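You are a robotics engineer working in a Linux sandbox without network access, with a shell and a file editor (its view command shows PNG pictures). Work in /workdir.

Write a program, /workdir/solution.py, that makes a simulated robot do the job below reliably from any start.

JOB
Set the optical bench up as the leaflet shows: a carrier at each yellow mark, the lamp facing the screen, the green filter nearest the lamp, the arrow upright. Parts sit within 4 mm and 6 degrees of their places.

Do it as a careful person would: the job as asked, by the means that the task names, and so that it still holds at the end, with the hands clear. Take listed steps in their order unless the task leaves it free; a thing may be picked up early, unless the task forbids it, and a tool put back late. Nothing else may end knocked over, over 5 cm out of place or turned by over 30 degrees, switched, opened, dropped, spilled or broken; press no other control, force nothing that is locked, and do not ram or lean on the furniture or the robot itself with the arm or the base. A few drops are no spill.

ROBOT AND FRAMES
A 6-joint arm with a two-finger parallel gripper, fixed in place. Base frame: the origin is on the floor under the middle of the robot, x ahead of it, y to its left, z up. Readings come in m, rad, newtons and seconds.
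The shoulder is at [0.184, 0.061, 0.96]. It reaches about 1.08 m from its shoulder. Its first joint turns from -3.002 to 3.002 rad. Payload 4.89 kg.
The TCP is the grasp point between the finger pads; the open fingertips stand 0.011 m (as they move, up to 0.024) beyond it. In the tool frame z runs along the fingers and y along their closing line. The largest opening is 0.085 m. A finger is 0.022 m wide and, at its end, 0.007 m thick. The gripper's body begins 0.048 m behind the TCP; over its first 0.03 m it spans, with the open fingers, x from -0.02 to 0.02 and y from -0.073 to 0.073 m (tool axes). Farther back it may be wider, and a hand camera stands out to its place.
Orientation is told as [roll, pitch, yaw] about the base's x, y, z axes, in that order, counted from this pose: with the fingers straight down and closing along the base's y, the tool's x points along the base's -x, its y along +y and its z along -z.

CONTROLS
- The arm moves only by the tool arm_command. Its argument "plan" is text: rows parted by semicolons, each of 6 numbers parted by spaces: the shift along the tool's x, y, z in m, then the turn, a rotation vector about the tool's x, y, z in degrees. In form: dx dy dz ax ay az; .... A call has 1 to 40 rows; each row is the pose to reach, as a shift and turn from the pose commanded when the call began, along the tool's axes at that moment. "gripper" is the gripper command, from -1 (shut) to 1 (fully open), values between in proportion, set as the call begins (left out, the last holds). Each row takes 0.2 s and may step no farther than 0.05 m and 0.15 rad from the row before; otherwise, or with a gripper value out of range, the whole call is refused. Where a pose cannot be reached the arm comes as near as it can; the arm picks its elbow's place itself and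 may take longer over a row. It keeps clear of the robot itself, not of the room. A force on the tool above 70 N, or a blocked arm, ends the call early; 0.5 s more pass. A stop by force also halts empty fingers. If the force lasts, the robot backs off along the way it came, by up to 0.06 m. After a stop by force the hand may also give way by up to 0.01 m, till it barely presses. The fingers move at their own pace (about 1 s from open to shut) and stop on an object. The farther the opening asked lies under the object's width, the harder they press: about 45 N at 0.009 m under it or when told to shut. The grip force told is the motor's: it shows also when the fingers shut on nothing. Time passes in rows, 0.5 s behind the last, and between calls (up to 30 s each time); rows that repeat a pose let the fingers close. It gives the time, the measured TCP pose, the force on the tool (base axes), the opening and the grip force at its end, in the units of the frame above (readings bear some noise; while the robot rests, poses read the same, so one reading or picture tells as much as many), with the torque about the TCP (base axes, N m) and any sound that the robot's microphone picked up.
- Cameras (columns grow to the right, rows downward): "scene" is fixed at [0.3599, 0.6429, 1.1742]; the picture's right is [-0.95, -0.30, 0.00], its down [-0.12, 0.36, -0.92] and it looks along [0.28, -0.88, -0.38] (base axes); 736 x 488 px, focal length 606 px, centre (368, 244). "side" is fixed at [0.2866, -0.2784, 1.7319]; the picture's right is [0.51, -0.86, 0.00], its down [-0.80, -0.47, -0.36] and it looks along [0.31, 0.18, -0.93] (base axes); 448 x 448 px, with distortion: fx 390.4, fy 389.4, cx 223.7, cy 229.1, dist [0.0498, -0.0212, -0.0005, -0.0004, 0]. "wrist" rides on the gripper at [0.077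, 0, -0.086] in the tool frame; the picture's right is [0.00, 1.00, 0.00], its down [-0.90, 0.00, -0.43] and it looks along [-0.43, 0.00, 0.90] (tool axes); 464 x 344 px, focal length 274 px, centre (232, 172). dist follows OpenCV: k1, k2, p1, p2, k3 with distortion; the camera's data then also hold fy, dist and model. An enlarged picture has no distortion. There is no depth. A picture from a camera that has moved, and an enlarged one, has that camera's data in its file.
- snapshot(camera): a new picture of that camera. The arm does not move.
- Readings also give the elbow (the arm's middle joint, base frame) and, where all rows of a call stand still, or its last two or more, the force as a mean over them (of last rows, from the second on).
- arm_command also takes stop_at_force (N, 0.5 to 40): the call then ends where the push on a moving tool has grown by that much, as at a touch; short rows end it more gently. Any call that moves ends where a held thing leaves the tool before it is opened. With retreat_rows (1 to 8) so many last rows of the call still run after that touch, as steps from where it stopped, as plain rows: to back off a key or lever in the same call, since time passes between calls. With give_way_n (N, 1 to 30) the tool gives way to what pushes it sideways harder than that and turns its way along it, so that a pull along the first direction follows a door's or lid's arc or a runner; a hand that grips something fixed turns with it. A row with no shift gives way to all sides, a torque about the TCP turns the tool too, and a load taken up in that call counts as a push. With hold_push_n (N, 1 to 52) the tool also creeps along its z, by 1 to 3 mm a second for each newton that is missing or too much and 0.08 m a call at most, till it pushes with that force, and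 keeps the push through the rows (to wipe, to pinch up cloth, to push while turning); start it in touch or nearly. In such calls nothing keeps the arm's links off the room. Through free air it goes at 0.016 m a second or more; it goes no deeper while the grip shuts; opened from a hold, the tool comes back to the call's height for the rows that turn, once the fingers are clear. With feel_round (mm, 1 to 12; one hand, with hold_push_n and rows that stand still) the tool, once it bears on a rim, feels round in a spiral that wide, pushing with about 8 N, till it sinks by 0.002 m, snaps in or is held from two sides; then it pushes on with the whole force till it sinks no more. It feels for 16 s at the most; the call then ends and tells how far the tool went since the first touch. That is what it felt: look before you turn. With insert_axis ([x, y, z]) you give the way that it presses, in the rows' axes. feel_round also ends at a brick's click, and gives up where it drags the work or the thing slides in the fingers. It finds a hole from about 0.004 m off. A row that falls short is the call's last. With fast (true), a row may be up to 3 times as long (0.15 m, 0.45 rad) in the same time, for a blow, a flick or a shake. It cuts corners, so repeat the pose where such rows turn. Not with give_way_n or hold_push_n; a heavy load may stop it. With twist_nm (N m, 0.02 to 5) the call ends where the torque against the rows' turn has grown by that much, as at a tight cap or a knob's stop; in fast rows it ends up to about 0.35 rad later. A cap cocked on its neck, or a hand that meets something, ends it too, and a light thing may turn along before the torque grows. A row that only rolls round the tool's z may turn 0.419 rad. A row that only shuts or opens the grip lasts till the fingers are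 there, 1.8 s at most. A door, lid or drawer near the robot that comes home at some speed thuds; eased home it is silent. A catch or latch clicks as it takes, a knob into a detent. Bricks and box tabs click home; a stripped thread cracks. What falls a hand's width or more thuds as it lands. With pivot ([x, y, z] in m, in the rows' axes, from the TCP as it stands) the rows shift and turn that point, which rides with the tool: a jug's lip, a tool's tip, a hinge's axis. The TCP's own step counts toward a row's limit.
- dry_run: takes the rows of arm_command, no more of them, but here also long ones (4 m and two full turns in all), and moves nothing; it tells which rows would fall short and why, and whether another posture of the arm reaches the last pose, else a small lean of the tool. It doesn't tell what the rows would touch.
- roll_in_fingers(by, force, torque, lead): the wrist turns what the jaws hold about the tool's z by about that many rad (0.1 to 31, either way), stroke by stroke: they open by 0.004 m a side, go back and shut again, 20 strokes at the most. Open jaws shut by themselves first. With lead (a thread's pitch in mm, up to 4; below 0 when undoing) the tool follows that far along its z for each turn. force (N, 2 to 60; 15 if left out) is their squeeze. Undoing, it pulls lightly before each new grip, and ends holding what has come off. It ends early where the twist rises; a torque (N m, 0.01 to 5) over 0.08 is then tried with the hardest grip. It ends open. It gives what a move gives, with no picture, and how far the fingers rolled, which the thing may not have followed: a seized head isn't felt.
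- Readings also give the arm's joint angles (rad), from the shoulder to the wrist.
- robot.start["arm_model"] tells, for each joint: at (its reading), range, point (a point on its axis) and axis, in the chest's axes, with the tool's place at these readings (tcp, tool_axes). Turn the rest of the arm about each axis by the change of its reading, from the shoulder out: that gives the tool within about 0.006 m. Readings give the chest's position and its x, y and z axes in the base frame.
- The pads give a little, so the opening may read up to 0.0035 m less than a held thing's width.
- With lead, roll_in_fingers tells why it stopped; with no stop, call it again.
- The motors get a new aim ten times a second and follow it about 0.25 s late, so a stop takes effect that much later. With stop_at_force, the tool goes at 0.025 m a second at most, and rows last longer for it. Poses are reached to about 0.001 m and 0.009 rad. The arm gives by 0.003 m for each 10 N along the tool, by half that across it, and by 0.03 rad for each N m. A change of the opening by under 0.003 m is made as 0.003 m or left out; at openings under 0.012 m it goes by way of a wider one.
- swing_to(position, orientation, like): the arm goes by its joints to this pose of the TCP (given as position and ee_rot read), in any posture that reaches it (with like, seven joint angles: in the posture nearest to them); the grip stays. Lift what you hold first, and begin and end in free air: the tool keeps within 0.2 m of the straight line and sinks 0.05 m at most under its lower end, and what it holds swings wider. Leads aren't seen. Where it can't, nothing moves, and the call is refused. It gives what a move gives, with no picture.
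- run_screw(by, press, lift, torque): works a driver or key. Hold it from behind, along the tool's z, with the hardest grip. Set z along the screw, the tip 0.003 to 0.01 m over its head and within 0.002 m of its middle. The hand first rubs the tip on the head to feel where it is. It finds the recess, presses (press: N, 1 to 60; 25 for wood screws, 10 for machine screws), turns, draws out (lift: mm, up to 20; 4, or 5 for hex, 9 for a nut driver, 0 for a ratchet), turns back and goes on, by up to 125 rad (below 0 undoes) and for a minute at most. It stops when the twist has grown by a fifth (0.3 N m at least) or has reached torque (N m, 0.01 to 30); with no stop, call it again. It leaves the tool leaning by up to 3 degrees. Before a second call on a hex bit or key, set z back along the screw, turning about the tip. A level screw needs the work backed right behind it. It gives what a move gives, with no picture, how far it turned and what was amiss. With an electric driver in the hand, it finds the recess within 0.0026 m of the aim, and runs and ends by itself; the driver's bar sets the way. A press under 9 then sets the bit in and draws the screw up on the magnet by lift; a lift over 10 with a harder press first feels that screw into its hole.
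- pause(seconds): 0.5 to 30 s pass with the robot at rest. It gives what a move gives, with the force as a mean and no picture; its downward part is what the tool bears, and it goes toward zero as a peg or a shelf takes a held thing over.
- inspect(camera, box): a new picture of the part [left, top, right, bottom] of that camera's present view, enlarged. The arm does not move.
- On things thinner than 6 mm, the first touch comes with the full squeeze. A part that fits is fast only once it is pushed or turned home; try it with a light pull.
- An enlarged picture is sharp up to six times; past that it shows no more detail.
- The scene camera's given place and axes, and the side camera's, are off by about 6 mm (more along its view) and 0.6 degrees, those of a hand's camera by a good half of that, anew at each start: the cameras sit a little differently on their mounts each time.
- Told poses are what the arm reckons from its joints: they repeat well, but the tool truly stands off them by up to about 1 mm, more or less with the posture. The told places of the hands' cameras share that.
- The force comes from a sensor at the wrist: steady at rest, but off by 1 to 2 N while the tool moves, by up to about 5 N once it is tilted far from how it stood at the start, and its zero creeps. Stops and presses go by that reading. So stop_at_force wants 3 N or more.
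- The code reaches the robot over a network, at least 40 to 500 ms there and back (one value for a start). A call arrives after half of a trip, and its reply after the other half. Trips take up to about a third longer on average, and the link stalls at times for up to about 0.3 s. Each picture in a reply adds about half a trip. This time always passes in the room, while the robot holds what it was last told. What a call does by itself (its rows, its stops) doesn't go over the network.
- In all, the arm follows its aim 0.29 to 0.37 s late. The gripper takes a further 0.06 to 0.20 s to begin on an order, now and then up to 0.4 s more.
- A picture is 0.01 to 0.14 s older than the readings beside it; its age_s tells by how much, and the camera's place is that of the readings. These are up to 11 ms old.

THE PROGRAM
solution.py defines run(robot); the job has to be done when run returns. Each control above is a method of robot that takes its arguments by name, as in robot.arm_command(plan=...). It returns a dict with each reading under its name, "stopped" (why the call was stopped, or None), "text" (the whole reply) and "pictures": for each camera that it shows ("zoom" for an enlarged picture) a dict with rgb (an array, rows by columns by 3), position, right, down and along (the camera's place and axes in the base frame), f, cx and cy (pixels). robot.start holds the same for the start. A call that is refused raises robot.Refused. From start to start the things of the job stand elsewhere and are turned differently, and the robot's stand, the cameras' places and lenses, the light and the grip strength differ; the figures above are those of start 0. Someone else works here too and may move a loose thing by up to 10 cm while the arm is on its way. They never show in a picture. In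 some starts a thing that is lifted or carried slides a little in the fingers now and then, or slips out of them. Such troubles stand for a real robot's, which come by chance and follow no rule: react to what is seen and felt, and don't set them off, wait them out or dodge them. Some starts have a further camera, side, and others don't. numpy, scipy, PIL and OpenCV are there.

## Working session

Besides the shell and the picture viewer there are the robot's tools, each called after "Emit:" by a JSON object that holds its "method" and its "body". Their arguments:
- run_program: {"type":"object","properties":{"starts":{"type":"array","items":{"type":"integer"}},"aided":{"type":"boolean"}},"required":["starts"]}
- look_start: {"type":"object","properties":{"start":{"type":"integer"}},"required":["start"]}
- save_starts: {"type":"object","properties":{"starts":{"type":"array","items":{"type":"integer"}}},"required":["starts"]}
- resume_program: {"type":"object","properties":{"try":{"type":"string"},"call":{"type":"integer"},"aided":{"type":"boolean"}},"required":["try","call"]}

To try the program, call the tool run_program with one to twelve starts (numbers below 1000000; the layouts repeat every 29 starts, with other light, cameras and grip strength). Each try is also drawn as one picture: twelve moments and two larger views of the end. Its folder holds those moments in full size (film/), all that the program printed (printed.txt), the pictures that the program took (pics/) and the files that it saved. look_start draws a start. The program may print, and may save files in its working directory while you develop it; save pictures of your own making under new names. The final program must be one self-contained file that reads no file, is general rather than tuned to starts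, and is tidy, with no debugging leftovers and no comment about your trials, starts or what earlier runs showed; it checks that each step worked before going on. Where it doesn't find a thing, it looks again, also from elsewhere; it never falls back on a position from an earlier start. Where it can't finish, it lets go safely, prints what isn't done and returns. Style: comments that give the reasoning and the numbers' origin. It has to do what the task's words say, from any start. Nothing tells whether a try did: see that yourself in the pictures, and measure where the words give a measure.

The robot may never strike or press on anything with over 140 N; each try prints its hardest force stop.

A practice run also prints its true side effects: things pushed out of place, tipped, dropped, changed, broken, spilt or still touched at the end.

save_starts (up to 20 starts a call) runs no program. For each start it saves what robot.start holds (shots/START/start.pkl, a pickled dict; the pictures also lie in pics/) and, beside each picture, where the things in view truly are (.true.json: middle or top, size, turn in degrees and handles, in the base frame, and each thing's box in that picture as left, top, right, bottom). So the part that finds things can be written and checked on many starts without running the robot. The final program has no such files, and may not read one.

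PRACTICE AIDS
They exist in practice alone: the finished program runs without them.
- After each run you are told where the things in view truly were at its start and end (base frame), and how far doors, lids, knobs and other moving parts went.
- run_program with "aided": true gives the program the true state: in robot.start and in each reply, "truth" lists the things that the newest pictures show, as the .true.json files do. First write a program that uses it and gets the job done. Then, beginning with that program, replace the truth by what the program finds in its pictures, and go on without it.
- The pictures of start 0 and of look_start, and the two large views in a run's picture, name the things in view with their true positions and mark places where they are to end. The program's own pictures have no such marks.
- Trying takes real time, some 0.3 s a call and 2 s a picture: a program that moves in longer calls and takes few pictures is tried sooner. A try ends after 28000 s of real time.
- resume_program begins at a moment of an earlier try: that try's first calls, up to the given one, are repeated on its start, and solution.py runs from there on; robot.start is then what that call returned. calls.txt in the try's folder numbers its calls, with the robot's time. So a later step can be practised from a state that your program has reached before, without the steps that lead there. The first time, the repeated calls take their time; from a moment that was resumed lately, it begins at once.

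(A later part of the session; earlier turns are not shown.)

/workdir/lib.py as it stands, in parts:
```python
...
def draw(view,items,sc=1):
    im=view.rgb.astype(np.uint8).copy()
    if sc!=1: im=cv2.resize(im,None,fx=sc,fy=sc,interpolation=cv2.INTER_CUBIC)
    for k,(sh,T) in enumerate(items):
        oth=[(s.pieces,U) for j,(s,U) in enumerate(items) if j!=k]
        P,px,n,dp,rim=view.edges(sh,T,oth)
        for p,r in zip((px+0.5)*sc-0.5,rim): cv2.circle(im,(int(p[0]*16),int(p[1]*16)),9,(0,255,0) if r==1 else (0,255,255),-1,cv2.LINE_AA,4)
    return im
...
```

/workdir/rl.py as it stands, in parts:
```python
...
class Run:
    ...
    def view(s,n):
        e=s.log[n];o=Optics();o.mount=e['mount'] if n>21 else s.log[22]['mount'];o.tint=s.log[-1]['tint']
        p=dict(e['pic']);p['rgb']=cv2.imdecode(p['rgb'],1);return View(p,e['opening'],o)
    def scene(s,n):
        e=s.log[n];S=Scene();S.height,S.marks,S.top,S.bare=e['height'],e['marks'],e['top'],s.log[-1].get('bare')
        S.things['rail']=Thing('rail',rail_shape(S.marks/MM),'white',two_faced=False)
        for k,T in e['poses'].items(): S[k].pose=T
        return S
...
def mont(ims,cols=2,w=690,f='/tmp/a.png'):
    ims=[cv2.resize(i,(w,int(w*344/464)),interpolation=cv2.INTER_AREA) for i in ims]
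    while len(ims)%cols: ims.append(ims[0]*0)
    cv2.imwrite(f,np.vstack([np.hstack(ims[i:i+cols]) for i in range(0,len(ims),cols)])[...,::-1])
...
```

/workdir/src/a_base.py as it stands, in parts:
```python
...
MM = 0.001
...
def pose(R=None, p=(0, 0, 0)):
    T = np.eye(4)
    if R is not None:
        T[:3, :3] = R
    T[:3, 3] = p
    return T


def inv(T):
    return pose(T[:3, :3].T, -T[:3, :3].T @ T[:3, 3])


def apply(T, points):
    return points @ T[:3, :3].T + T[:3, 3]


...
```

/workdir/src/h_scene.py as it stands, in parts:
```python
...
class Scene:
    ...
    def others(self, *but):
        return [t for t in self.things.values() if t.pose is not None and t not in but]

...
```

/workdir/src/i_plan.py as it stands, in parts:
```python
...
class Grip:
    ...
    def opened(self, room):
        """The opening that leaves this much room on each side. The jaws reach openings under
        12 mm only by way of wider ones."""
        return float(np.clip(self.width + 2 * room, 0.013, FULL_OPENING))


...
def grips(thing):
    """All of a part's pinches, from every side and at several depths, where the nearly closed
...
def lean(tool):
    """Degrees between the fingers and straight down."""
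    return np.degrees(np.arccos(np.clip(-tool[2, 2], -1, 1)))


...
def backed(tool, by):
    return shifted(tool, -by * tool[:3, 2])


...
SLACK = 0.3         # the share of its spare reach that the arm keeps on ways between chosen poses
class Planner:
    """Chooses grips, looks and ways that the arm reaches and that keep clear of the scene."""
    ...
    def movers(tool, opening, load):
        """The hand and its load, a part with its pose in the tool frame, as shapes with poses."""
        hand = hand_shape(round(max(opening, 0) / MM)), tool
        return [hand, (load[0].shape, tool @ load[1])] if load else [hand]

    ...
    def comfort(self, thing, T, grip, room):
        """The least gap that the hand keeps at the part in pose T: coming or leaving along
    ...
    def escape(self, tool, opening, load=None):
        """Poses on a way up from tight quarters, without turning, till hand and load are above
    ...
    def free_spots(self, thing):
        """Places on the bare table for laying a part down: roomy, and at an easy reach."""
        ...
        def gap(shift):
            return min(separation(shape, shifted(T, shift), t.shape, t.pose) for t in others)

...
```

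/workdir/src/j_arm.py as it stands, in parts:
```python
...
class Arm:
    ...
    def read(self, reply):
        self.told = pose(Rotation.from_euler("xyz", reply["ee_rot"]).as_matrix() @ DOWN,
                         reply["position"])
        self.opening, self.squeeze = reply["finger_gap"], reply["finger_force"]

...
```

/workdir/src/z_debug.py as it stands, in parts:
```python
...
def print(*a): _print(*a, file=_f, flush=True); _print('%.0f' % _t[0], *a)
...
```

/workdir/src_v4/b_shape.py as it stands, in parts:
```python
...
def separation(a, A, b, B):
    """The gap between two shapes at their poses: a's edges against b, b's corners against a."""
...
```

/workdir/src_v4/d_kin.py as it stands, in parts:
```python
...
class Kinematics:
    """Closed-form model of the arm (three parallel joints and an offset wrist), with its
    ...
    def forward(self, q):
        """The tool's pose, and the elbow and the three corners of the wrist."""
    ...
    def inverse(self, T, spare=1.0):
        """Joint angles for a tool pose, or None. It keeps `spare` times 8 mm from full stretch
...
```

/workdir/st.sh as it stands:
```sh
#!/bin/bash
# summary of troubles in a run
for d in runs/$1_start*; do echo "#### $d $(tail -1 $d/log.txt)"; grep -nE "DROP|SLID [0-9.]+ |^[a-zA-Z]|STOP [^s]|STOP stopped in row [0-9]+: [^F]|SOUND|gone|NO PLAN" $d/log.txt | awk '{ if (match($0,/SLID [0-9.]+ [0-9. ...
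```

Emit:
{"method": "run_program", "body": {"starts": [360,361,364,366,367]}}

```text
start 360: the program ran to its end; ended at 1683 s after 809 calls; force stops 0; side effects: none; picture: runs/016_start360/film.png
truly, at the start (base frame, m): bench rail middle [0.757, -0.137, 0.757], turned -90.0 degrees; rail carrier middle [0.637, -0.115, 0.762], turned -91.0 degrees; rail carrier middle [0.625, -0.184, 0.762], turned -156.0 degrees; rail carrier middle [0.633, -0.267, 0.762], turned 37.0 degrees; rail carrier middle [0.615, -0.339, 0.762], turned -145.0 degrees; rail carrier middle [0.813, -0.53, 0.762], turned -124.0 degrees; single frame middle [0.855, 0.152, 0.784], turned -90.0 degrees; bench lamp middle [0.96, 0.15, 0.756], turned -1.0 degrees; mounted lens middle [0.855, -0.03, 0.791], turned -90.0 degrees; wide frame middle [0.655, 0.108, 0.784], turned -104.0 degrees; double frame middle [0.756, 0.252, 0.754], turned -71.0 degrees; arrow target middle [0.88, -0.156, 0.771], turned -91.0 degrees; picture screen middle [0.878, -0.251, 0.773], turned -91.0 degrees; aperture plate middle [0.877, -0.346, 0.771], turned -91.0 degrees; colour filter middle [0.878, -0.426, 0.771], turned -91.0 degrees; post holder middle [0.641, 0.054, 0.752], turned -104.0 degrees
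truly, at the end (base frame, m): bench rail middle [0.757, -0.137, 0.757], turned -90.0 degrees; rail carrier middle [0.761, 0.062, 0.784], turned -90.0 degrees; rail carrier middle [0.762, -0.017, 0.784], turned 90.0 degrees; rail carrier middle [0.761, -0.098, 0.784], turned -91.0 degrees; rail carrier middle [0.761, -0.168, 0.784], turned 90.0 degrees; rail carrier middle [0.759, -0.318, 0.784], turned -90.0 degrees; single frame middle [0.761, -0.098, 0.823], turned 179.0 degrees; bench lamp middle [0.761, 0.06, 0.828], turned 0.0 degrees; mounted lens middle [0.761, -0.168, 0.83], turned 180.0 degrees; wide frame middle [0.76, -0.318, 0.823], turned -180.0 degrees; double frame middle [0.762, -0.017, 0.823], turned 180.0 degrees; arrow target middle [0.762, -0.026, 0.852], turned 0.0 degrees; picture screen middle [0.759, -0.318, 0.854], turned -180.0 degrees; aperture plate middle [0.76, -0.097, 0.852], turned 179.0 degrees; colour filter middle [0.949, -0.025, 0.741], turned 164.0 degrees; plate holder middle [0.879, -0.291, 0.748], turned -91.0 degrees
611 single frame: the arm was stopped on its way
722 lens: the arm was stopped on its way
906 filter: the arm was stopped on its way
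993 filter: no grip on the filter is free
1039 filter: no grip on the filter is free
1086 filter: no grip on the filter is free
1154 arrow: the arm was stopped on its way
1533 filter: no grip on the filter is free
1579 filter: no grip on the filter is free
1624 filter: no grip on the filter is free
1683 Not done: the filter is not at its place.
END 358 pics 1048 cpu 616 MB

start 361: the program ran to its end; ended at 2127 s after 837 calls; force stops 0; side effects: none; picture: runs/016_start361/film.png
truly, at the start (base frame, m): bench rail middle [0.702, -0.094, 0.757], turned -91.0 degrees; rail carrier middle [0.598, -0.128, 0.762], turned 130.0 degrees; rail carrier middle [0.603, -0.194, 0.762], turned -90.0 degrees; rail carrier middle [0.539, -0.289, 0.762], turned -98.0 degrees; rail carrier middle [0.603, -0.417, 0.762], turned -123.0 degrees; rail carrier middle [0.76, -0.443, 0.762], turned -4.0 degrees; single frame middle [0.805, 0.202, 0.784], turned -90.0 degrees; bench lamp middle [0.879, -0.042, 0.756], turned 14.0 degrees; mounted lens middle [0.805, 0.02, 0.791], turned -90.0 degrees; wide frame middle [0.585, 0.166, 0.784], turned -98.0 degrees; double frame middle [0.532, -0.043, 0.754], turned -76.0 degrees; arrow target middle [0.822, -0.131, 0.771], turned -88.0 degrees; picture screen middle [0.826, -0.226, 0.773], turned -88.0 degrees; aperture plate middle [0.829, -0.321, 0.771], turned -88.0 degrees; colour filter middle [0.834, -0.401, 0.771], turned -88.0 degrees; post holder middle [0.577, 0.111, 0.752], turned -98.0 degrees
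truly, at the end (base frame, m): bench rail middle [0.702, -0.094, 0.757], turned -91.0 degrees; rail carrier middle [0.711, 0.106, 0.784], turned 89.0 degrees; rail carrier middle [0.709, 0.026, 0.784], turned -91.0 degrees; rail carrier middle [0.707, -0.054, 0.784], turned -91.0 degrees; rail carrier middle [0.706, -0.124, 0.784], turned -92.0 degrees; rail carrier middle [0.702, -0.274, 0.784], turned -91.0 degrees; single frame middle [0.708, -0.054, 0.823], turned -2.0 degrees; bench lamp middle [0.711, 0.104, 0.828], turned -1.0 degrees; mounted lens middle [0.706, -0.124, 0.83], turned 178.0 degrees; wide frame middle [0.702, -0.274, 0.823], turned 178.0 degrees; double frame middle [0.71, 0.026, 0.823], turned -1.0 degrees; arrow target middle [0.709, 0.017, 0.852], turned 178.0 degrees; picture screen middle [0.702, -0.274, 0.854], turned 178.0 degrees; aperture plate middle [0.708, -0.054, 0.852], turned -2.0 degrees; colour filter middle [0.71, 0.035, 0.852], turned -1.0 degrees; plate holder middle [0.828, -0.266, 0.748], turned -88.0 degrees
689 double frame: the arm was stopped on its way
918 single frame: the arm was stopped on its way
1331 filter: the arm was stopped on its way
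1668 aperture: the arm was stopped on its way
END 361 pics 385 cpu 583 MB

start 364: the program ran to its end; ended at 2374 s after 1090 calls; force stops 0; side effects: none; picture: runs/016_start364/film.png
truly, at the start (base frame, m): bench rail middle [0.692, -0.194, 0.757], turned -91.0 degrees; rail carrier middle [0.537, -0.19, 0.762], turned -114.0 degrees; rail carrier middle [0.517, -0.275, 0.762], turned 143.0 degrees; rail carrier middle [0.6, -0.408, 0.762], turned -90.0 degrees; rail carrier middle [0.522, -0.443, 0.762], turned 68.0 degrees; rail carrier middle [0.593, -0.504, 0.762], turned 35.0 degrees; single frame middle [0.798, 0.094, 0.784], turned -86.0 degrees; bench lamp middle [0.863, -0.023, 0.765], turned -153.0 degrees; mounted lens middle [0.811, -0.088, 0.791], turned -86.0 degrees; wide frame middle [0.545, 0.115, 0.784], turned -76.0 degrees; double frame middle [0.534, -0.099, 0.754], turned -27.0 degrees; arrow target middle [0.842, -0.261, 0.771], turned -99.0 degrees; picture screen middle [0.827, -0.355, 0.773], turned -99.0 degrees; aperture plate middle [0.813, -0.449, 0.771], turned -99.0 degrees; colour filter middle [0.803, -0.528, 0.771], turned -99.0 degrees; post holder middle [0.559, 0.061, 0.752], turned -76.0 degrees
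truly, at the end (base frame, m): bench rail middle [0.692, -0.194, 0.757], turned -91.0 degrees; rail carrier middle [0.701, 0.005, 0.784], turned -92.0 degrees; rail carrier middle [0.7, -0.075, 0.784], turned 88.0 degrees; rail carrier middle [0.697, -0.155, 0.784], turned -92.0 degrees; rail carrier middle [0.696, -0.225, 0.784], turned 88.0 degrees; rail carrier middle [0.691, -0.375, 0.784], turned -91.0 degrees; single frame middle [0.698, -0.155, 0.823], turned 178.0 degrees; bench lamp middle [0.701, 0.003, 0.828], turned -2.0 degrees; mounted lens middle [0.696, -0.224, 0.83], turned -2.0 degrees; wide frame middle [0.691, -0.375, 0.823], turned 179.0 degrees; double frame middle [0.7, -0.075, 0.823], turned 177.0 degrees; arrow target middle [0.7, -0.084, 0.852], turned 177.0 degrees; picture screen middle [0.691, -0.375, 0.854], turned 179.0 degrees; aperture plate middle [0.698, -0.154, 0.852], turned 178.0 degrees; colour filter middle [0.7, -0.066, 0.852], turned 177.0 degrees; plate holder middle [0.822, -0.395, 0.748], turned -99.0 degrees
462 lamp: the lamp did not come up
724 single frame: the arm was stopped on its way
1008 lens: the arm was stopped on its way
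1275 wide frame: the arm was stopped on its way
1488 filter: the arm was stopped on its way
1905 screen: the arm was stopped on its way
END 469 pics 574 cpu 712 MB

start 366: the program ran to its end; ended at 2401 s after 1016 calls; force stops 0; side effects: none; picture: runs/016_start366/film.png
truly, at the start (base frame, m): bench rail middle [0.643, -0.055, 0.757], turned -91.0 degrees; rail carrier middle [0.521, -0.041, 0.762], turned -119.0 degrees; rail carrier middle [0.539, -0.171, 0.762], turned -63.0 degrees; rail carrier middle [0.479, -0.258, 0.762], turned 79.0 degrees; rail carrier middle [0.49, -0.339, 0.762], turned -112.0 degrees; rail carrier middle [0.618, -0.416, 0.762], turned -11.0 degrees; single frame middle [0.748, 0.206, 0.784], turned -89.0 degrees; bench lamp middle [0.829, 0.127, 0.756], turned 7.0 degrees; mounted lens middle [0.75, 0.024, 0.791], turned -89.0 degrees; wide frame middle [0.495, 0.178, 0.784], turned -79.0 degrees; double frame middle [0.582, 0.301, 0.754], turned -142.0 degrees; arrow target middle [0.828, -0.104, 0.771], turned -98.0 degrees; picture screen middle [0.815, -0.198, 0.773], turned -98.0 degrees; aperture plate middle [0.802, -0.292, 0.771], turned -98.0 degrees; colour filter middle [0.793, -0.372, 0.771], turned -98.0 degrees; post holder middle [0.505, 0.123, 0.752], turned -79.0 degrees
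truly, at the end (base frame, m): bench rail middle [0.643, -0.055, 0.757], turned -91.0 degrees; rail carrier middle [0.651, 0.145, 0.784], turned -91.0 degrees; rail carrier middle [0.649, 0.065, 0.784], turned -91.0 degrees; rail carrier middle [0.648, -0.014, 0.784], turned 89.0 degrees; rail carrier middle [0.646, -0.085, 0.784], turned -91.0 degrees; rail carrier middle [0.643, -0.235, 0.784], turned -91.0 degrees; single frame middle [0.648, -0.014, 0.823], turned 178.0 degrees; bench lamp middle [0.65, 0.143, 0.828], turned -1.0 degrees; mounted lens middle [0.646, -0.085, 0.83], turned 179.0 degrees; wide frame middle [0.677, -0.215, 0.768], turned 135.0 degrees; double frame middle [0.65, 0.065, 0.823], turned 178.0 degrees; arrow target middle [0.649, 0.056, 0.852], turned 178.0 degrees; picture screen middle [0.815, -0.198, 0.773], turned -98.0 degrees; aperture plate middle [0.648, -0.013, 0.852], turned 178.0 degrees; colour filter middle [0.65, 0.074, 0.852], turned 178.0 degrees; plate holder middle [0.81, -0.238, 0.748], turned -98.0 degrees
600 double frame: the arm was stopped on its way
961 wide frame: the arm was stopped on its way
1052 wide frame: no grip on the wide frame is free
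1095 wide frame: no grip on the wide frame is free
1138 wide frame: no grip on the wide frame is free
1215 filter: the arm was stopped on its way
1485 arrow: the arm was stopped on its way
1887 wide frame: no grip on the wide frame is free
1931 wide frame: no grip on the wide frame is free
1975 wide frame: no grip on the wide frame is free
2113 wide frame: no grip on the wide frame is free
2156 wide frame: no grip on the wide frame is free
2200 wide frame: no grip on the wide frame is free
2284 wide frame: no grip on the wide frame is free
2328 wide frame: no grip on the wide frame is free
2370 wide frame: no grip on the wide frame is free
2401 Not done: the wide frame is not at its place.
2401 Not done: the screen is not at its place.
END 449 pics 843 cpu 623 MB

start 367: the program ran to its end; ended at 1878 s after 841 calls; force stops 0; side effects: none; picture: runs/016_start367/film.png
truly, at the start (base frame, m): bench rail middle [0.745, -0.024, 0.757], turned -91.0 degrees; rail carrier middle [0.643, -0.1, 0.762], turned 157.0 degrees; rail carrier middle [0.592, -0.022, 0.762], turned 164.0 degrees; rail carrier middle [0.582, -0.199, 0.762], turned 164.0 degrees; rail carrier middle [0.593, -0.323, 0.762], turned -84.0 degrees; rail carrier middle [0.68, -0.45, 0.762], turned -150.0 degrees; single frame middle [0.855, 0.252, 0.784], turned -90.0 degrees; bench lamp middle [0.927, 0.188, 0.756], turned -73.0 degrees; mounted lens middle [0.855, 0.07, 0.791], turned -90.0 degrees; wide frame middle [0.607, 0.276, 0.784], turned -102.0 degrees; double frame middle [0.615, 0.062, 0.754], turned 61.0 degrees; arrow target middle [0.921, -0.044, 0.771], turned -105.0 degrees; picture screen middle [0.896, -0.136, 0.773], turned -105.0 degrees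; aperture plate middle [0.871, -0.227, 0.771], turned -105.0 degrees; colour filter middle [0.851, -0.305, 0.771], turned -105.0 degrees
truly, at the end (base frame, m): bench rail middle [0.745, -0.024, 0.757], turned -91.0 degrees; rail carrier middle [0.75, 0.095, 0.784], turned -91.0 degrees; rail carrier middle [0.752, 0.176, 0.784], turned -90.0 degrees; rail carrier middle [0.749, 0.016, 0.784], turned 89.0 degrees; rail carrier middle [0.749, -0.055, 0.784], turned -91.0 degrees; rail carrier middle [0.747, -0.204, 0.784], turned 89.0 degrees; single frame middle [0.749, 0.015, 0.823], turned 179.0 degrees; bench lamp middle [0.752, 0.174, 0.828], turned 0.0 degrees; mounted lens middle [0.749, -0.055, 0.83], turned 179.0 degrees; wide frame middle [0.747, -0.204, 0.823], turned 180.0 degrees; double frame middle [0.751, 0.095, 0.823], turned -1.0 degrees; arrow target middle [0.75, 0.087, 0.852], turned 179.0 degrees; picture screen middle [0.748, -0.204, 0.854], turned 180.0 degrees; aperture plate middle [0.75, 0.016, 0.852], turned 179.0 degrees; colour filter middle [0.751, 0.105, 0.852], turned 179.0 degrees; plate holder middle [0.886, -0.175, 0.748], turned -105.0 degrees
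473 lamp: the arm was stopped on its way
709 double frame: the arm was stopped on its way
817 carrier 2: the carrier 2 is no longer where it was
1296 arrow: the arm was stopped on its way
1552 screen: the arm was stopped on its way
END 364 pics 355 cpu 659 MB
```

```bash
cd /workdir; ./st.sh 016 14 | cut -c1-170; grep -n -B12 -A3 "did not come up" runs/016_start364/log.txt | cut -c1-200;  grep -n -B14 -A16 "no longer" runs/016_start367/log.txt | cut -c1-200
```

```text
#### runs/016_start360 1682.9|1048 END
205: 607.9| 178 DROP single frame 21 22 [761.  -97.4 846.8] [-0.1  0.1 -0.3]
206:single frame: the arm was stopped on its way
226: 719.0| 194 DROP lens 19 23 [ 760.2 -166.5  898. ] [ 0.1 -0.  -0.4]
227:lens: the arm was stopped on its way
272: 903.9| 220 DROP filter 20 27 [813.6 -83.8 910.9] [  -2.     2.3 -161.2]
273: 905.2| 220    SOUND ['heard: thud']
274:filter: the arm was stopped on its way
283: 993.2| 291   NO PLAN
285:filter: no grip on the filter is free
292:1039.4| 418   NO PLAN
294:filter: no grip on the filter is free
301:1085.8| 544   NO PLAN
303:filter: no grip on the filter is free
318:1151.1| 623 DROP arrow 3 22 [ 880.4 -154.8  876. ] [  2.3  -2.6 -90.8]
#### runs/016_start361 2126.9| 385 END
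181: 685.0| 177 DROP double frame 1 27 [582.8 -58.3 926.6] [ 73.9 -62.3 -62. ]
182: 686.7| 177    SOUND ['heard: thud']
183:double frame: the arm was stopped on its way
223: 914.0| 208 DROP single frame 9 23 [784.3 101.7 901.4] [ 0.2  0.3 57.9]
224: 915.9| 208    SOUND ['heard: thud']
225:single frame: the arm was stopped on its way
315:1327.8| 270 DROP filter 22 28 [765.3 -33.9 914.1] [-0.4  0.1 14.7]
316:1329.6| 270    SOUND ['heard: thud']
317:filter: the arm was stopped on its way
381:1664.0| 324 DROP aperture 14 23 [ 776.4 -158.8  911.4] [-0.8 -1.  37. ]
382:1665.8| 324    SOUND ['heard: thud']
383:aperture: the arm was stopped on its way
#### runs/016_start364 2373.6| 575 END
53: 193.1| 121    held v40 q 0.87 [ 0.1 -0.2  6. ] [0.  0.  0.1] SLID 6.3 0.2
156: 462.0| 153    STOP stopped in row 9: the held thing left the tool; the commanded pose is now the measured one [-0.7, 0.6, -0.4] []
157:lamp: the lamp did not come up
159: 510.7| 157   gone double frame
223: 722.0| 206 DROP single frame 9 23 [775.3  -1.6 898.9] [ 0.   0.5 61.4]
224: 723.2| 206    SOUND ['heard: thud']
225:single frame: the arm was stopped on its way
283:1008.2| 279    STOP stopped in row 4: the held thing left the tool; the commanded pose is now the measured one [1.0, 0.3, -1.0] ['heard: thud']
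284:lens: the arm was stopped on its way
328:1271.0| 342 DROP wide frame 0 34 [544.7 113.2 795. ] [  0.1  -0.2 -75.9]
329:wide frame: the arm was stopped on its way
370:1485.0| 396 DROP filter 5 29 [ 795.8 -523.9  903.8] [ -0.7   0.9 -98.7]
371:1486.2| 396    SOUND ['heard: thud']
372:filter: the arm was stopped on its way
#### runs/016_start366 2400.6| 843 END
167: 531.4| 156   gone short holder
168: 531.4| 157   gone wide frame
185: 595.8| 180 DROP double frame 0 28 [604.1 270.8 921.8] [  35.4 -105.2 -105.8]
186: 598.4| 180    SOUND ['heard: thud, thud']
187:double frame: the arm was stopped on its way
278: 958.5| 266 DROP wide frame 20 27 [ 646.9 -156.4  900.7] [-1.  -0.2 13. ]
279: 959.7| 266    SOUND ['heard: thud']
280:wide frame: the arm was stopped on its way
290:1051.9| 322   NO PLAN
292:wide frame: no grip on the wide frame is free
299:1095.3| 352   NO PLAN
301:wide frame: no grip on the wide frame is free
308:1138.3| 383   NO PLAN
310:wide frame: no grip on the wide frame is free
#### runs/016_start367 1877.6| 355 END
139: 470.2| 153 DROP lamp 25 35 [ 666.  -340.5  919. ] [105.9  -4.7 137.4]
140: 471.7| 153    SOUND ['heard: thud']
141:lamp: the arm was stopped on its way
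183: 706.1| 198 DROP double frame 20 23 [723.1  94.2 827.2] [-3.2 13.  -6.8]
184:double frame: the arm was stopped on its way
197:carrier 2: the carrier 2 is no longer where it was
345:1289.4| 272    held v236 q 0.83 [ 1.4 -0.4 -1.7] [-0.1 -1.9 -0.2] SLID 2.0 2.3
346:1292.4| 272 DROP arrow 4 20 [922.7 -43.3 903.5] [   2.2   -2.4 -105. ]
347:1294.3| 272    SOUND ['heard: thud']
348:arrow: the arm was stopped on its way
363:1397.2| 284    held v262 q 0.82 [ 2.4 -0.6 -2. ] [-0.6 -2.1  0.1] SLID 2.2 2.3
412:1548.8| 301 DROP screen 1 20 [ 895.9 -135.   820.9] [   1.7   -2.1 -105.2]
413:screen: the arm was stopped on its way
145- 434.3| 150    fit lamp v91 q 0.85 d [ 0.  0. -0.] [0.1 0.1 0. ]
146- 434.3| 150 == carrier 1
147- 444.7| 153   find carrier 1 v94 0.40 ([0.7012, 0.004, 0.7848], 0)
148- 444.7| 153    fit carrier 1 v94 q 0.88 d [-0. -0.  0.] [ 0.1 -0.   0. ]
149- 444.7| 153   mis 0.16 [0.4 0.4 0.4] [-0.1 -0.3 -0.5]
150- 444.7| 153   plan 2.8 rank 0.0 w 62 lean 37 38 room 0.008 0.008 direct +0
151- 449.0| 153    jaws 78.0 -> 77.9 0N [2.2, -1.2, -1.8]
152- 455.1| 153    fit lamp v95 q 0.89 d [ 0.5 -0.   0.4] [ 0.  -0.2  0.1]
153- 457.9| 153    fit lamp v96 q 0.86 d [0.  0.1 0.1] [-0.  -0.2 -0. ]
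154- 457.9| 153    settle [-0.6  0.3 -0.2] [ 0.2  0.1 -0. ]
155- 459.5| 153    jaws 53.0 -> 61.9 32N [-0.3, 1.2, 0.4]
156- 462.0| 153    STOP stopped in row 9: the held thing left the tool; the commanded pose is now the measured one [-0.7, 0.6, -0.4] []
157:lamp: the lamp did not come up
158- 462.8| 153    jaws 53.0 -> 53.0 0N [-0.5, 0.9, -0.2]
159- 510.7| 157   gone double frame
160- 510.7| 169   find double frame v113 0.55 ([0.581, -0.0722, 0.7554], 90)
183- 706.1| 198 DROP double frame 20 23 [723.1  94.2 827.2] [-3.2 13.  -6.8]
184-double frame: the arm was stopped on its way
185- 710.6| 198    jaws -0.5 -> 0.0 18N [-1.0, 0.8, 2.6]
186- 765.7| 215   find double frame v144 0.50 ([0.6636, 0.1029, 0.7546], 90)
187- 792.3| 216   find double frame v147 0.70 ([0.6639, 0.1029, 0.7543], 90)
188- 792.3| 216    fit double frame v147 q 0.76 d [-0. -0. -0.] [-0. -0. -0.]
189- 792.3| 216 == carrier 2
190- 803.0| 217   find carrier 2 v150 0.60 ([0.7502, 0.0929, 0.7841], 0)
191- 803.0| 217    fit carrier 2 v150 q 0.82 d [-0.  0.  0.] [0. 0. 0.]
192- 803.0| 217   mis 0.89 [-3.4  0.8 -0.1] [ 0.2 -0.1  0.1]
193- 803.0| 217   plan 0.7 rank 0.6 w 22 lean 0 0 room 0.008 0.008 direct +0
194- 806.0| 217    jaws 38.0 -> 38.4 0N [-0.9, 0.9, 1.5]
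195- 810.9| 217    fit carrier 2 v151 q 0.86 d [ 0.  -0.3  0.1] [-0.1 -0.1 -0.1]
196- 814.5| 217    fit carrier 2 v152 q 0.00 d [ 0. -0.  0.] [0. 0. 0.]
197:carrier 2: the carrier 2 is no longer where it was
198- 832.6| 218   find carrier 2 v155 0.65 ([0.7502, 0.0928, 0.7844], 0)
199- 832.6| 218    fit carrier 2 v155 q 0.86 d [ 0. -0.  0.] [-0. -0. -0.]
200- 832.6| 218   mis 0.92 [-3.6  0.7  0.3] [ 0.1 -0.1  0.3]
201- 832.6| 218   plan 0.7 rank 0.6 w 22 lean 0 0 room 0.008 0.008 direct +0
202- 835.6| 218    jaws 38.0 -> 38.4 0N [-1.0, 0.3, 2.2]
203- 839.5| 218    fit carrier 2 v156 q 0.88 d [ 0.2  0.1 -0. ] [-0.2 -0.2 -0.1]
204- 843.1| 219    fit carrier 2 v157 q 0.85 d [0.1 0.  0.1] [-0.1  0.2 -0. ]
205- 843.1| 219    settle [-0.  -0.4  0.5] [0.  0.2 0.1]
206- 845.3| 219    jaws 13.0 -> 22.0 18N [-0.6, 0.1, 0.3]
207- 848.2| 219    held v158 q 0.84 [-0.3  0.1 -0.3] [ 0.3  0.  -0.1] 
208- 858.2| 220    held v159 q 0.75 [ 0.1 -0.1 -0.3] [-0.1 -0.3  0.1] 
209- 858.2| 220    fit rail v159 q 0.75 d [-0.  -0.1  0. ] [0. 0. 0.]
210- 861.2| 221    held v160 q 0.75 [ 0.1 -0.1 -0.3] [-0.1 -0.2 -0. ] 
211- 861.2| 221    fit rail v160 q 0.45 d [ 0.1 -0.   0. ] [ 0. -0. -0.]
212- 861.2| 221    settle [ 0.2 -0.8 -0.1] [-0.1  0.1 -0.1]
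213- 866.7| 221    STOP stopped in row 16: F [0.3, 0.2, 0.4] []
```

```bash
cd /workdir && export OMP_NUM_THREADS=1 OPENBLAS_NUM_THREADS=1; grep -n -A22 "DROP filter" runs/016_start360/log.txt | cut -c1-160; grep -n -A16 "DROP wide" runs/016_start366/log.txt | cut -c1-160
```

```text
272: 903.9| 220 DROP filter 20 27 [813.6 -83.8 910.9] [  -2.     2.3 -161.2]
273- 905.2| 220    SOUND ['heard: thud']
274-filter: the arm was stopped on its way
275- 907.8| 220    jaws 41.0 -> 40.9 0N [0.6, 0.2, 0.7]
276- 962.4| 233   find filter v214 0.76 ([0.9498, -0.0244, 0.7406], 89)
277- 984.0| 234   find filter v217 0.87 ([0.9497, -0.0243, 0.741], 89)
278- 984.0| 234    fit filter v217 q 0.84 d [ 0.   0.  -0.1] [-0.1  0.   0. ]
279- 984.0| 234 == double frame
280- 993.2| 235   find double frame v220 0.69 ([0.7619, -0.0164, 0.8231], 0)
281- 993.2| 235    fit double frame v220 q 0.84 d [ 0. -0. -0.] [ 0. -0. -0.]
282- 993.2| 235   mis 0.16 [-0.5 -0.3 -0.3] [-0.   0.   0.1]
283- 993.2| 291   NO PLAN
284- 993.2| 360   DRAG None
285-filter: no grip on the filter is free
286-1030.5| 361   find filter v223 0.87 ([0.9497, -0.0243, 0.741], 89)
287-1030.5| 361    fit filter v223 q 0.84 d [ 0.  0. -0.] [-0. -0. -0.]
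288-1030.5| 361 == double frame
289-1039.4| 362   find double frame v226 0.71 ([0.7619, -0.0164, 0.8231], 0)
290-1039.4| 362    fit double frame v226 q 0.84 d [ 0. -0. -0.] [ 0. -0. -0.]
291-1039.4| 362   mis 0.15 [-0.5 -0.2 -0.3] [-0.   0.   0.1]
292-1039.4| 418   NO PLAN
293-1039.4| 485   DRAG None
294-filter: no grip on the filter is free
278: 958.5| 266 DROP wide frame 20 27 [ 646.9 -156.4  900.7] [-1.  -0.2 13. ]
279- 959.7| 266    SOUND ['heard: thud']
280-wide frame: the arm was stopped on its way
281- 962.3| 266    jaws -0.5 -> 0.0 25N [-0.6, -0.5, 0.9]
282-1012.2| 280   find wide frame v210 0.38 ([0.676, -0.2134, 0.768], 87)
283-1012.2| 292   find wide frame v210 0.45 ([0.676, -0.2134, 0.768], 87)
284-1043.7| 293   find wide frame v213 0.53 ([0.6758, -0.2133, 0.7681], 87)
285-1043.7| 293    fit wide frame v213 q 0.71 d [-0. -0.  0.] [ 0. -0.  0.]
286-1043.7| 293 == carrier 5
287-1051.9| 294   find carrier 5 v216 0.66 ([0.6425, -0.2328, 0.7844], 0)
288-1051.9| 294    fit carrier 5 v216 q 0.84 d [-0.  0.  0.] [-0.  0. -0.]
289-1051.9| 294   mis 0.19 [-0.4  0.4  0.4] [-0.1 -0.1 -0.1]
290-1051.9| 322   NO PLAN
291-1051.9| 322   DRAG None
292-wide frame: no grip on the wide frame is free
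293-1087.3| 323   find wide frame v219 0.52 ([0.676, -0.2133, 0.7677], 87)
294-1087.3| 323    fit wide frame v219 q 0.70 d [-0. -0.  0.] [ 0. -0. -0.]
```

```bash
cd /workdir && export OMP_NUM_THREADS=1 OPENBLAS_NUM_THREADS=1; cat > t24.py <<'EOF'
exec(open('rl.py').read().split("if __name__")[0])
ims=[]
for d,ns in ('016_start360',(212,215,220)),('016_start366',(209,211,212)),('016_start367',(151,152,157)):
    R=Run(d);S=R.scene(ns[-1]+1);print(d,R.log[-1]['start']['arm_model']['point'][0],S['leaflet'].pose[:3,3])
    ims+=[draw(R.view(n),[(t.shape,t.pose) for t in S.others() if t.pinches or t.name=='leaflet']) for n in ns]
mont(ims,3,464)
EOF
python3 t24.py
```

```text
016_start360 [0.06, 0.0, 0.0] [ 0.9697 -0.1242  0.7418]
016_start366 [0.06, 0.0, 0.0] [ 0.8848 -0.1148  0.7423]
016_start367 [0.06, 0.0, 0.0] [ 0.9994 -0.0452  0.7423]
```

View /tmp/a.png

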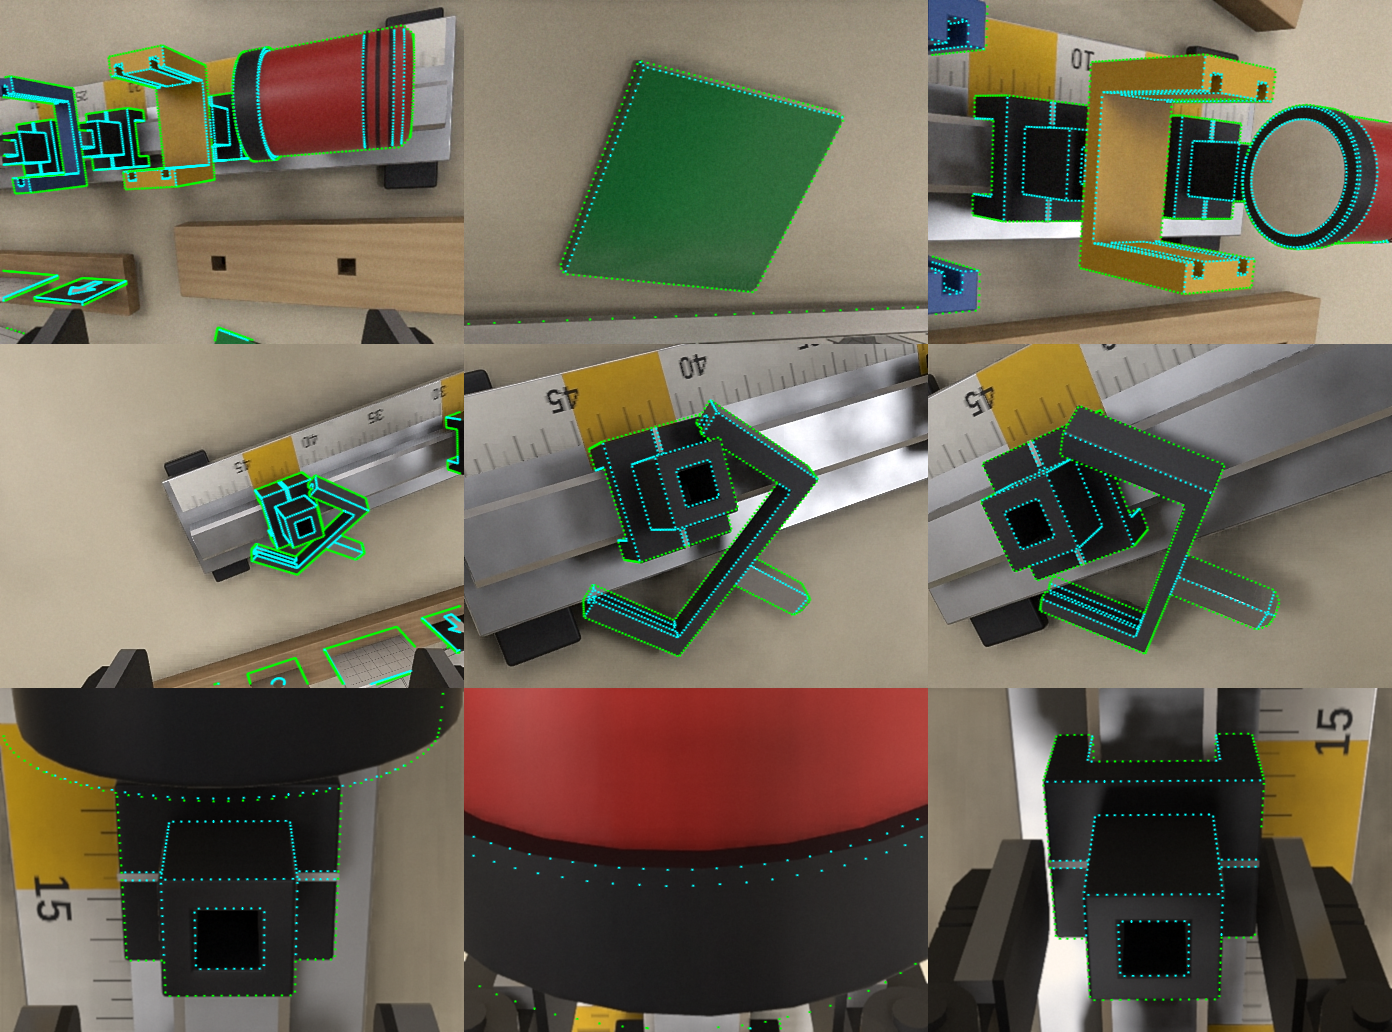

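```bash
cd /workdir && export OMP_NUM_THREADS=1 OPENBLAS_NUM_THREADS=1; cat > t26.py <<'EOF'
exec(open('rl.py').read().split("if __name__")[0])
def why(P,tool,opening,but):
    q=P.model.inverse(tool,SLACK)
    if q is None: return 'reach'
    (h,T),=P.movers(tool,opening,None);wrist=P.model.forward(q)[1][1:]
    o=[(apply(T,h.corners)[:,2].min()-P.scene.height+.002,'table')]
    for t in P.scene.others(but): o+=[(separation(h,T,t.shape,t.pose),t.name),(t.shape.gap(apply(inv(t.pose),wrist)).min()-0.06,'wrist-'+t.name)]
    g,n=min(o);return n if g<1.5*MM else 'reach1' if P.model.inverse(tool) is None else None
d,n,name=sys.argv[1],int(sys.argv[2]),sys.argv[3]
R=Run(d);S=R.scene(n);K=Kinematics(R.log[-1]['start']);P=Planner(K,S);t=S[name];print(t.pose,apply(t.pose,t.shape.corners)[:,2].min()-S.height,[(o.name,round(1000*separation(t.shape,t.pose,o.shape,o.pose),1)) for o in S.others(t) if separation(t.shape,t.pose,o.shape,o.pose)<0.02])
C=collections.Counter();free=[]
for g in grips(t):
    tool=t.pose@g.tool
    if lean(tool)>62 or abs(tool[2,1])>.9: continue
    w=why(P,tool,g.width,t) or why(P,tool,g.opened(.004),t) or why(P,backed(tool,.05),g.opened(.004),t)
    if w is None:
        w='ok' if P.escape(tool,g.width,(t,inv(g.tool))) else 'noescape'
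        if w=='ok': w='ok' if P.comfort(t,t.pose,g,.004)>0 else 'comfort'
        if w=='ok': free.append(g)
    C[round(g.width*1000),w]+=1
print(sorted(C.items()));print([(g.rank,round(g.width*1000),round(lean(t.pose@g.tool))) for g in free]);print(P.free_spots(t))
EOF
python3 t26.py 016_start360 220 filter & python3 t26.py 016_start366 216 "wide frame" > /tmp/o2; wait; cat /tmp/o2
```

```text
[[ 0.9616  0.0008 -0.2743  0.9574]
 [-0.2743  0.014  -0.9615  0.0026]
 [ 0.0031  0.9999  0.0137  0.7405]
 [ 0.      0.      0.      1.    ]] -0.0011845179742261402 [('leaflet', np.float64(5.7))]
[((50, 'leaflet'), 98), ((50, 'rack'), 8), ((50, 'reach'), 250), ((50, 'table'), 460), ((50, 'wrist-lens'), 1), ((50, 'wrist-wide frame'), 21), ((56, 'double frame'), 3), ((56, 'lamp'), 11), ((56, 'leaflet'), 1), ((56, 'reach'), 349), ((56, 'table'), 82), ((56, 'wrist-double frame'), 4), ((56, 'wrist-lamp'), 54), ((56, 'wrist-short holder'), 1), ((56, 'wrist-single frame'), 1)]
[]
[[0.63   0.27   0.7402]
 [0.73   0.35   0.7402]]
[[-0.6106 -0.3876 -0.6906  0.7027]
 [ 0.6167  0.3142 -0.7217 -0.1852]
 [ 0.4967 -0.8666  0.0472  0.7663]
 [ 0.      0.      0.      1.    ]] 0.00031856452269196645 [('carrier 5', np.float64(0.4)), ('rail', np.float64(-0.1))]
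[((8, 'carrier 5'), 124), ((8, 'rack'), 4), ((8, 'rail'), 47), ((8, 'screen'), 3), ((8, 'table'), 102), ((12, 'carrier 5'), 4), ((12, 'lens'), 38), ((12, 'rail'), 38), ((44, 'carrier 5'), 176), ((44, 'filter'), 7), ((44, 'rack'), 5), ((44, 'rail'), 51), ((44, 'reach'), 10), ((44, 'table'), 31)]
[]
[[ 0.53    0.41    0.7405]
 [ 0.53   -0.43    0.7405]]
```

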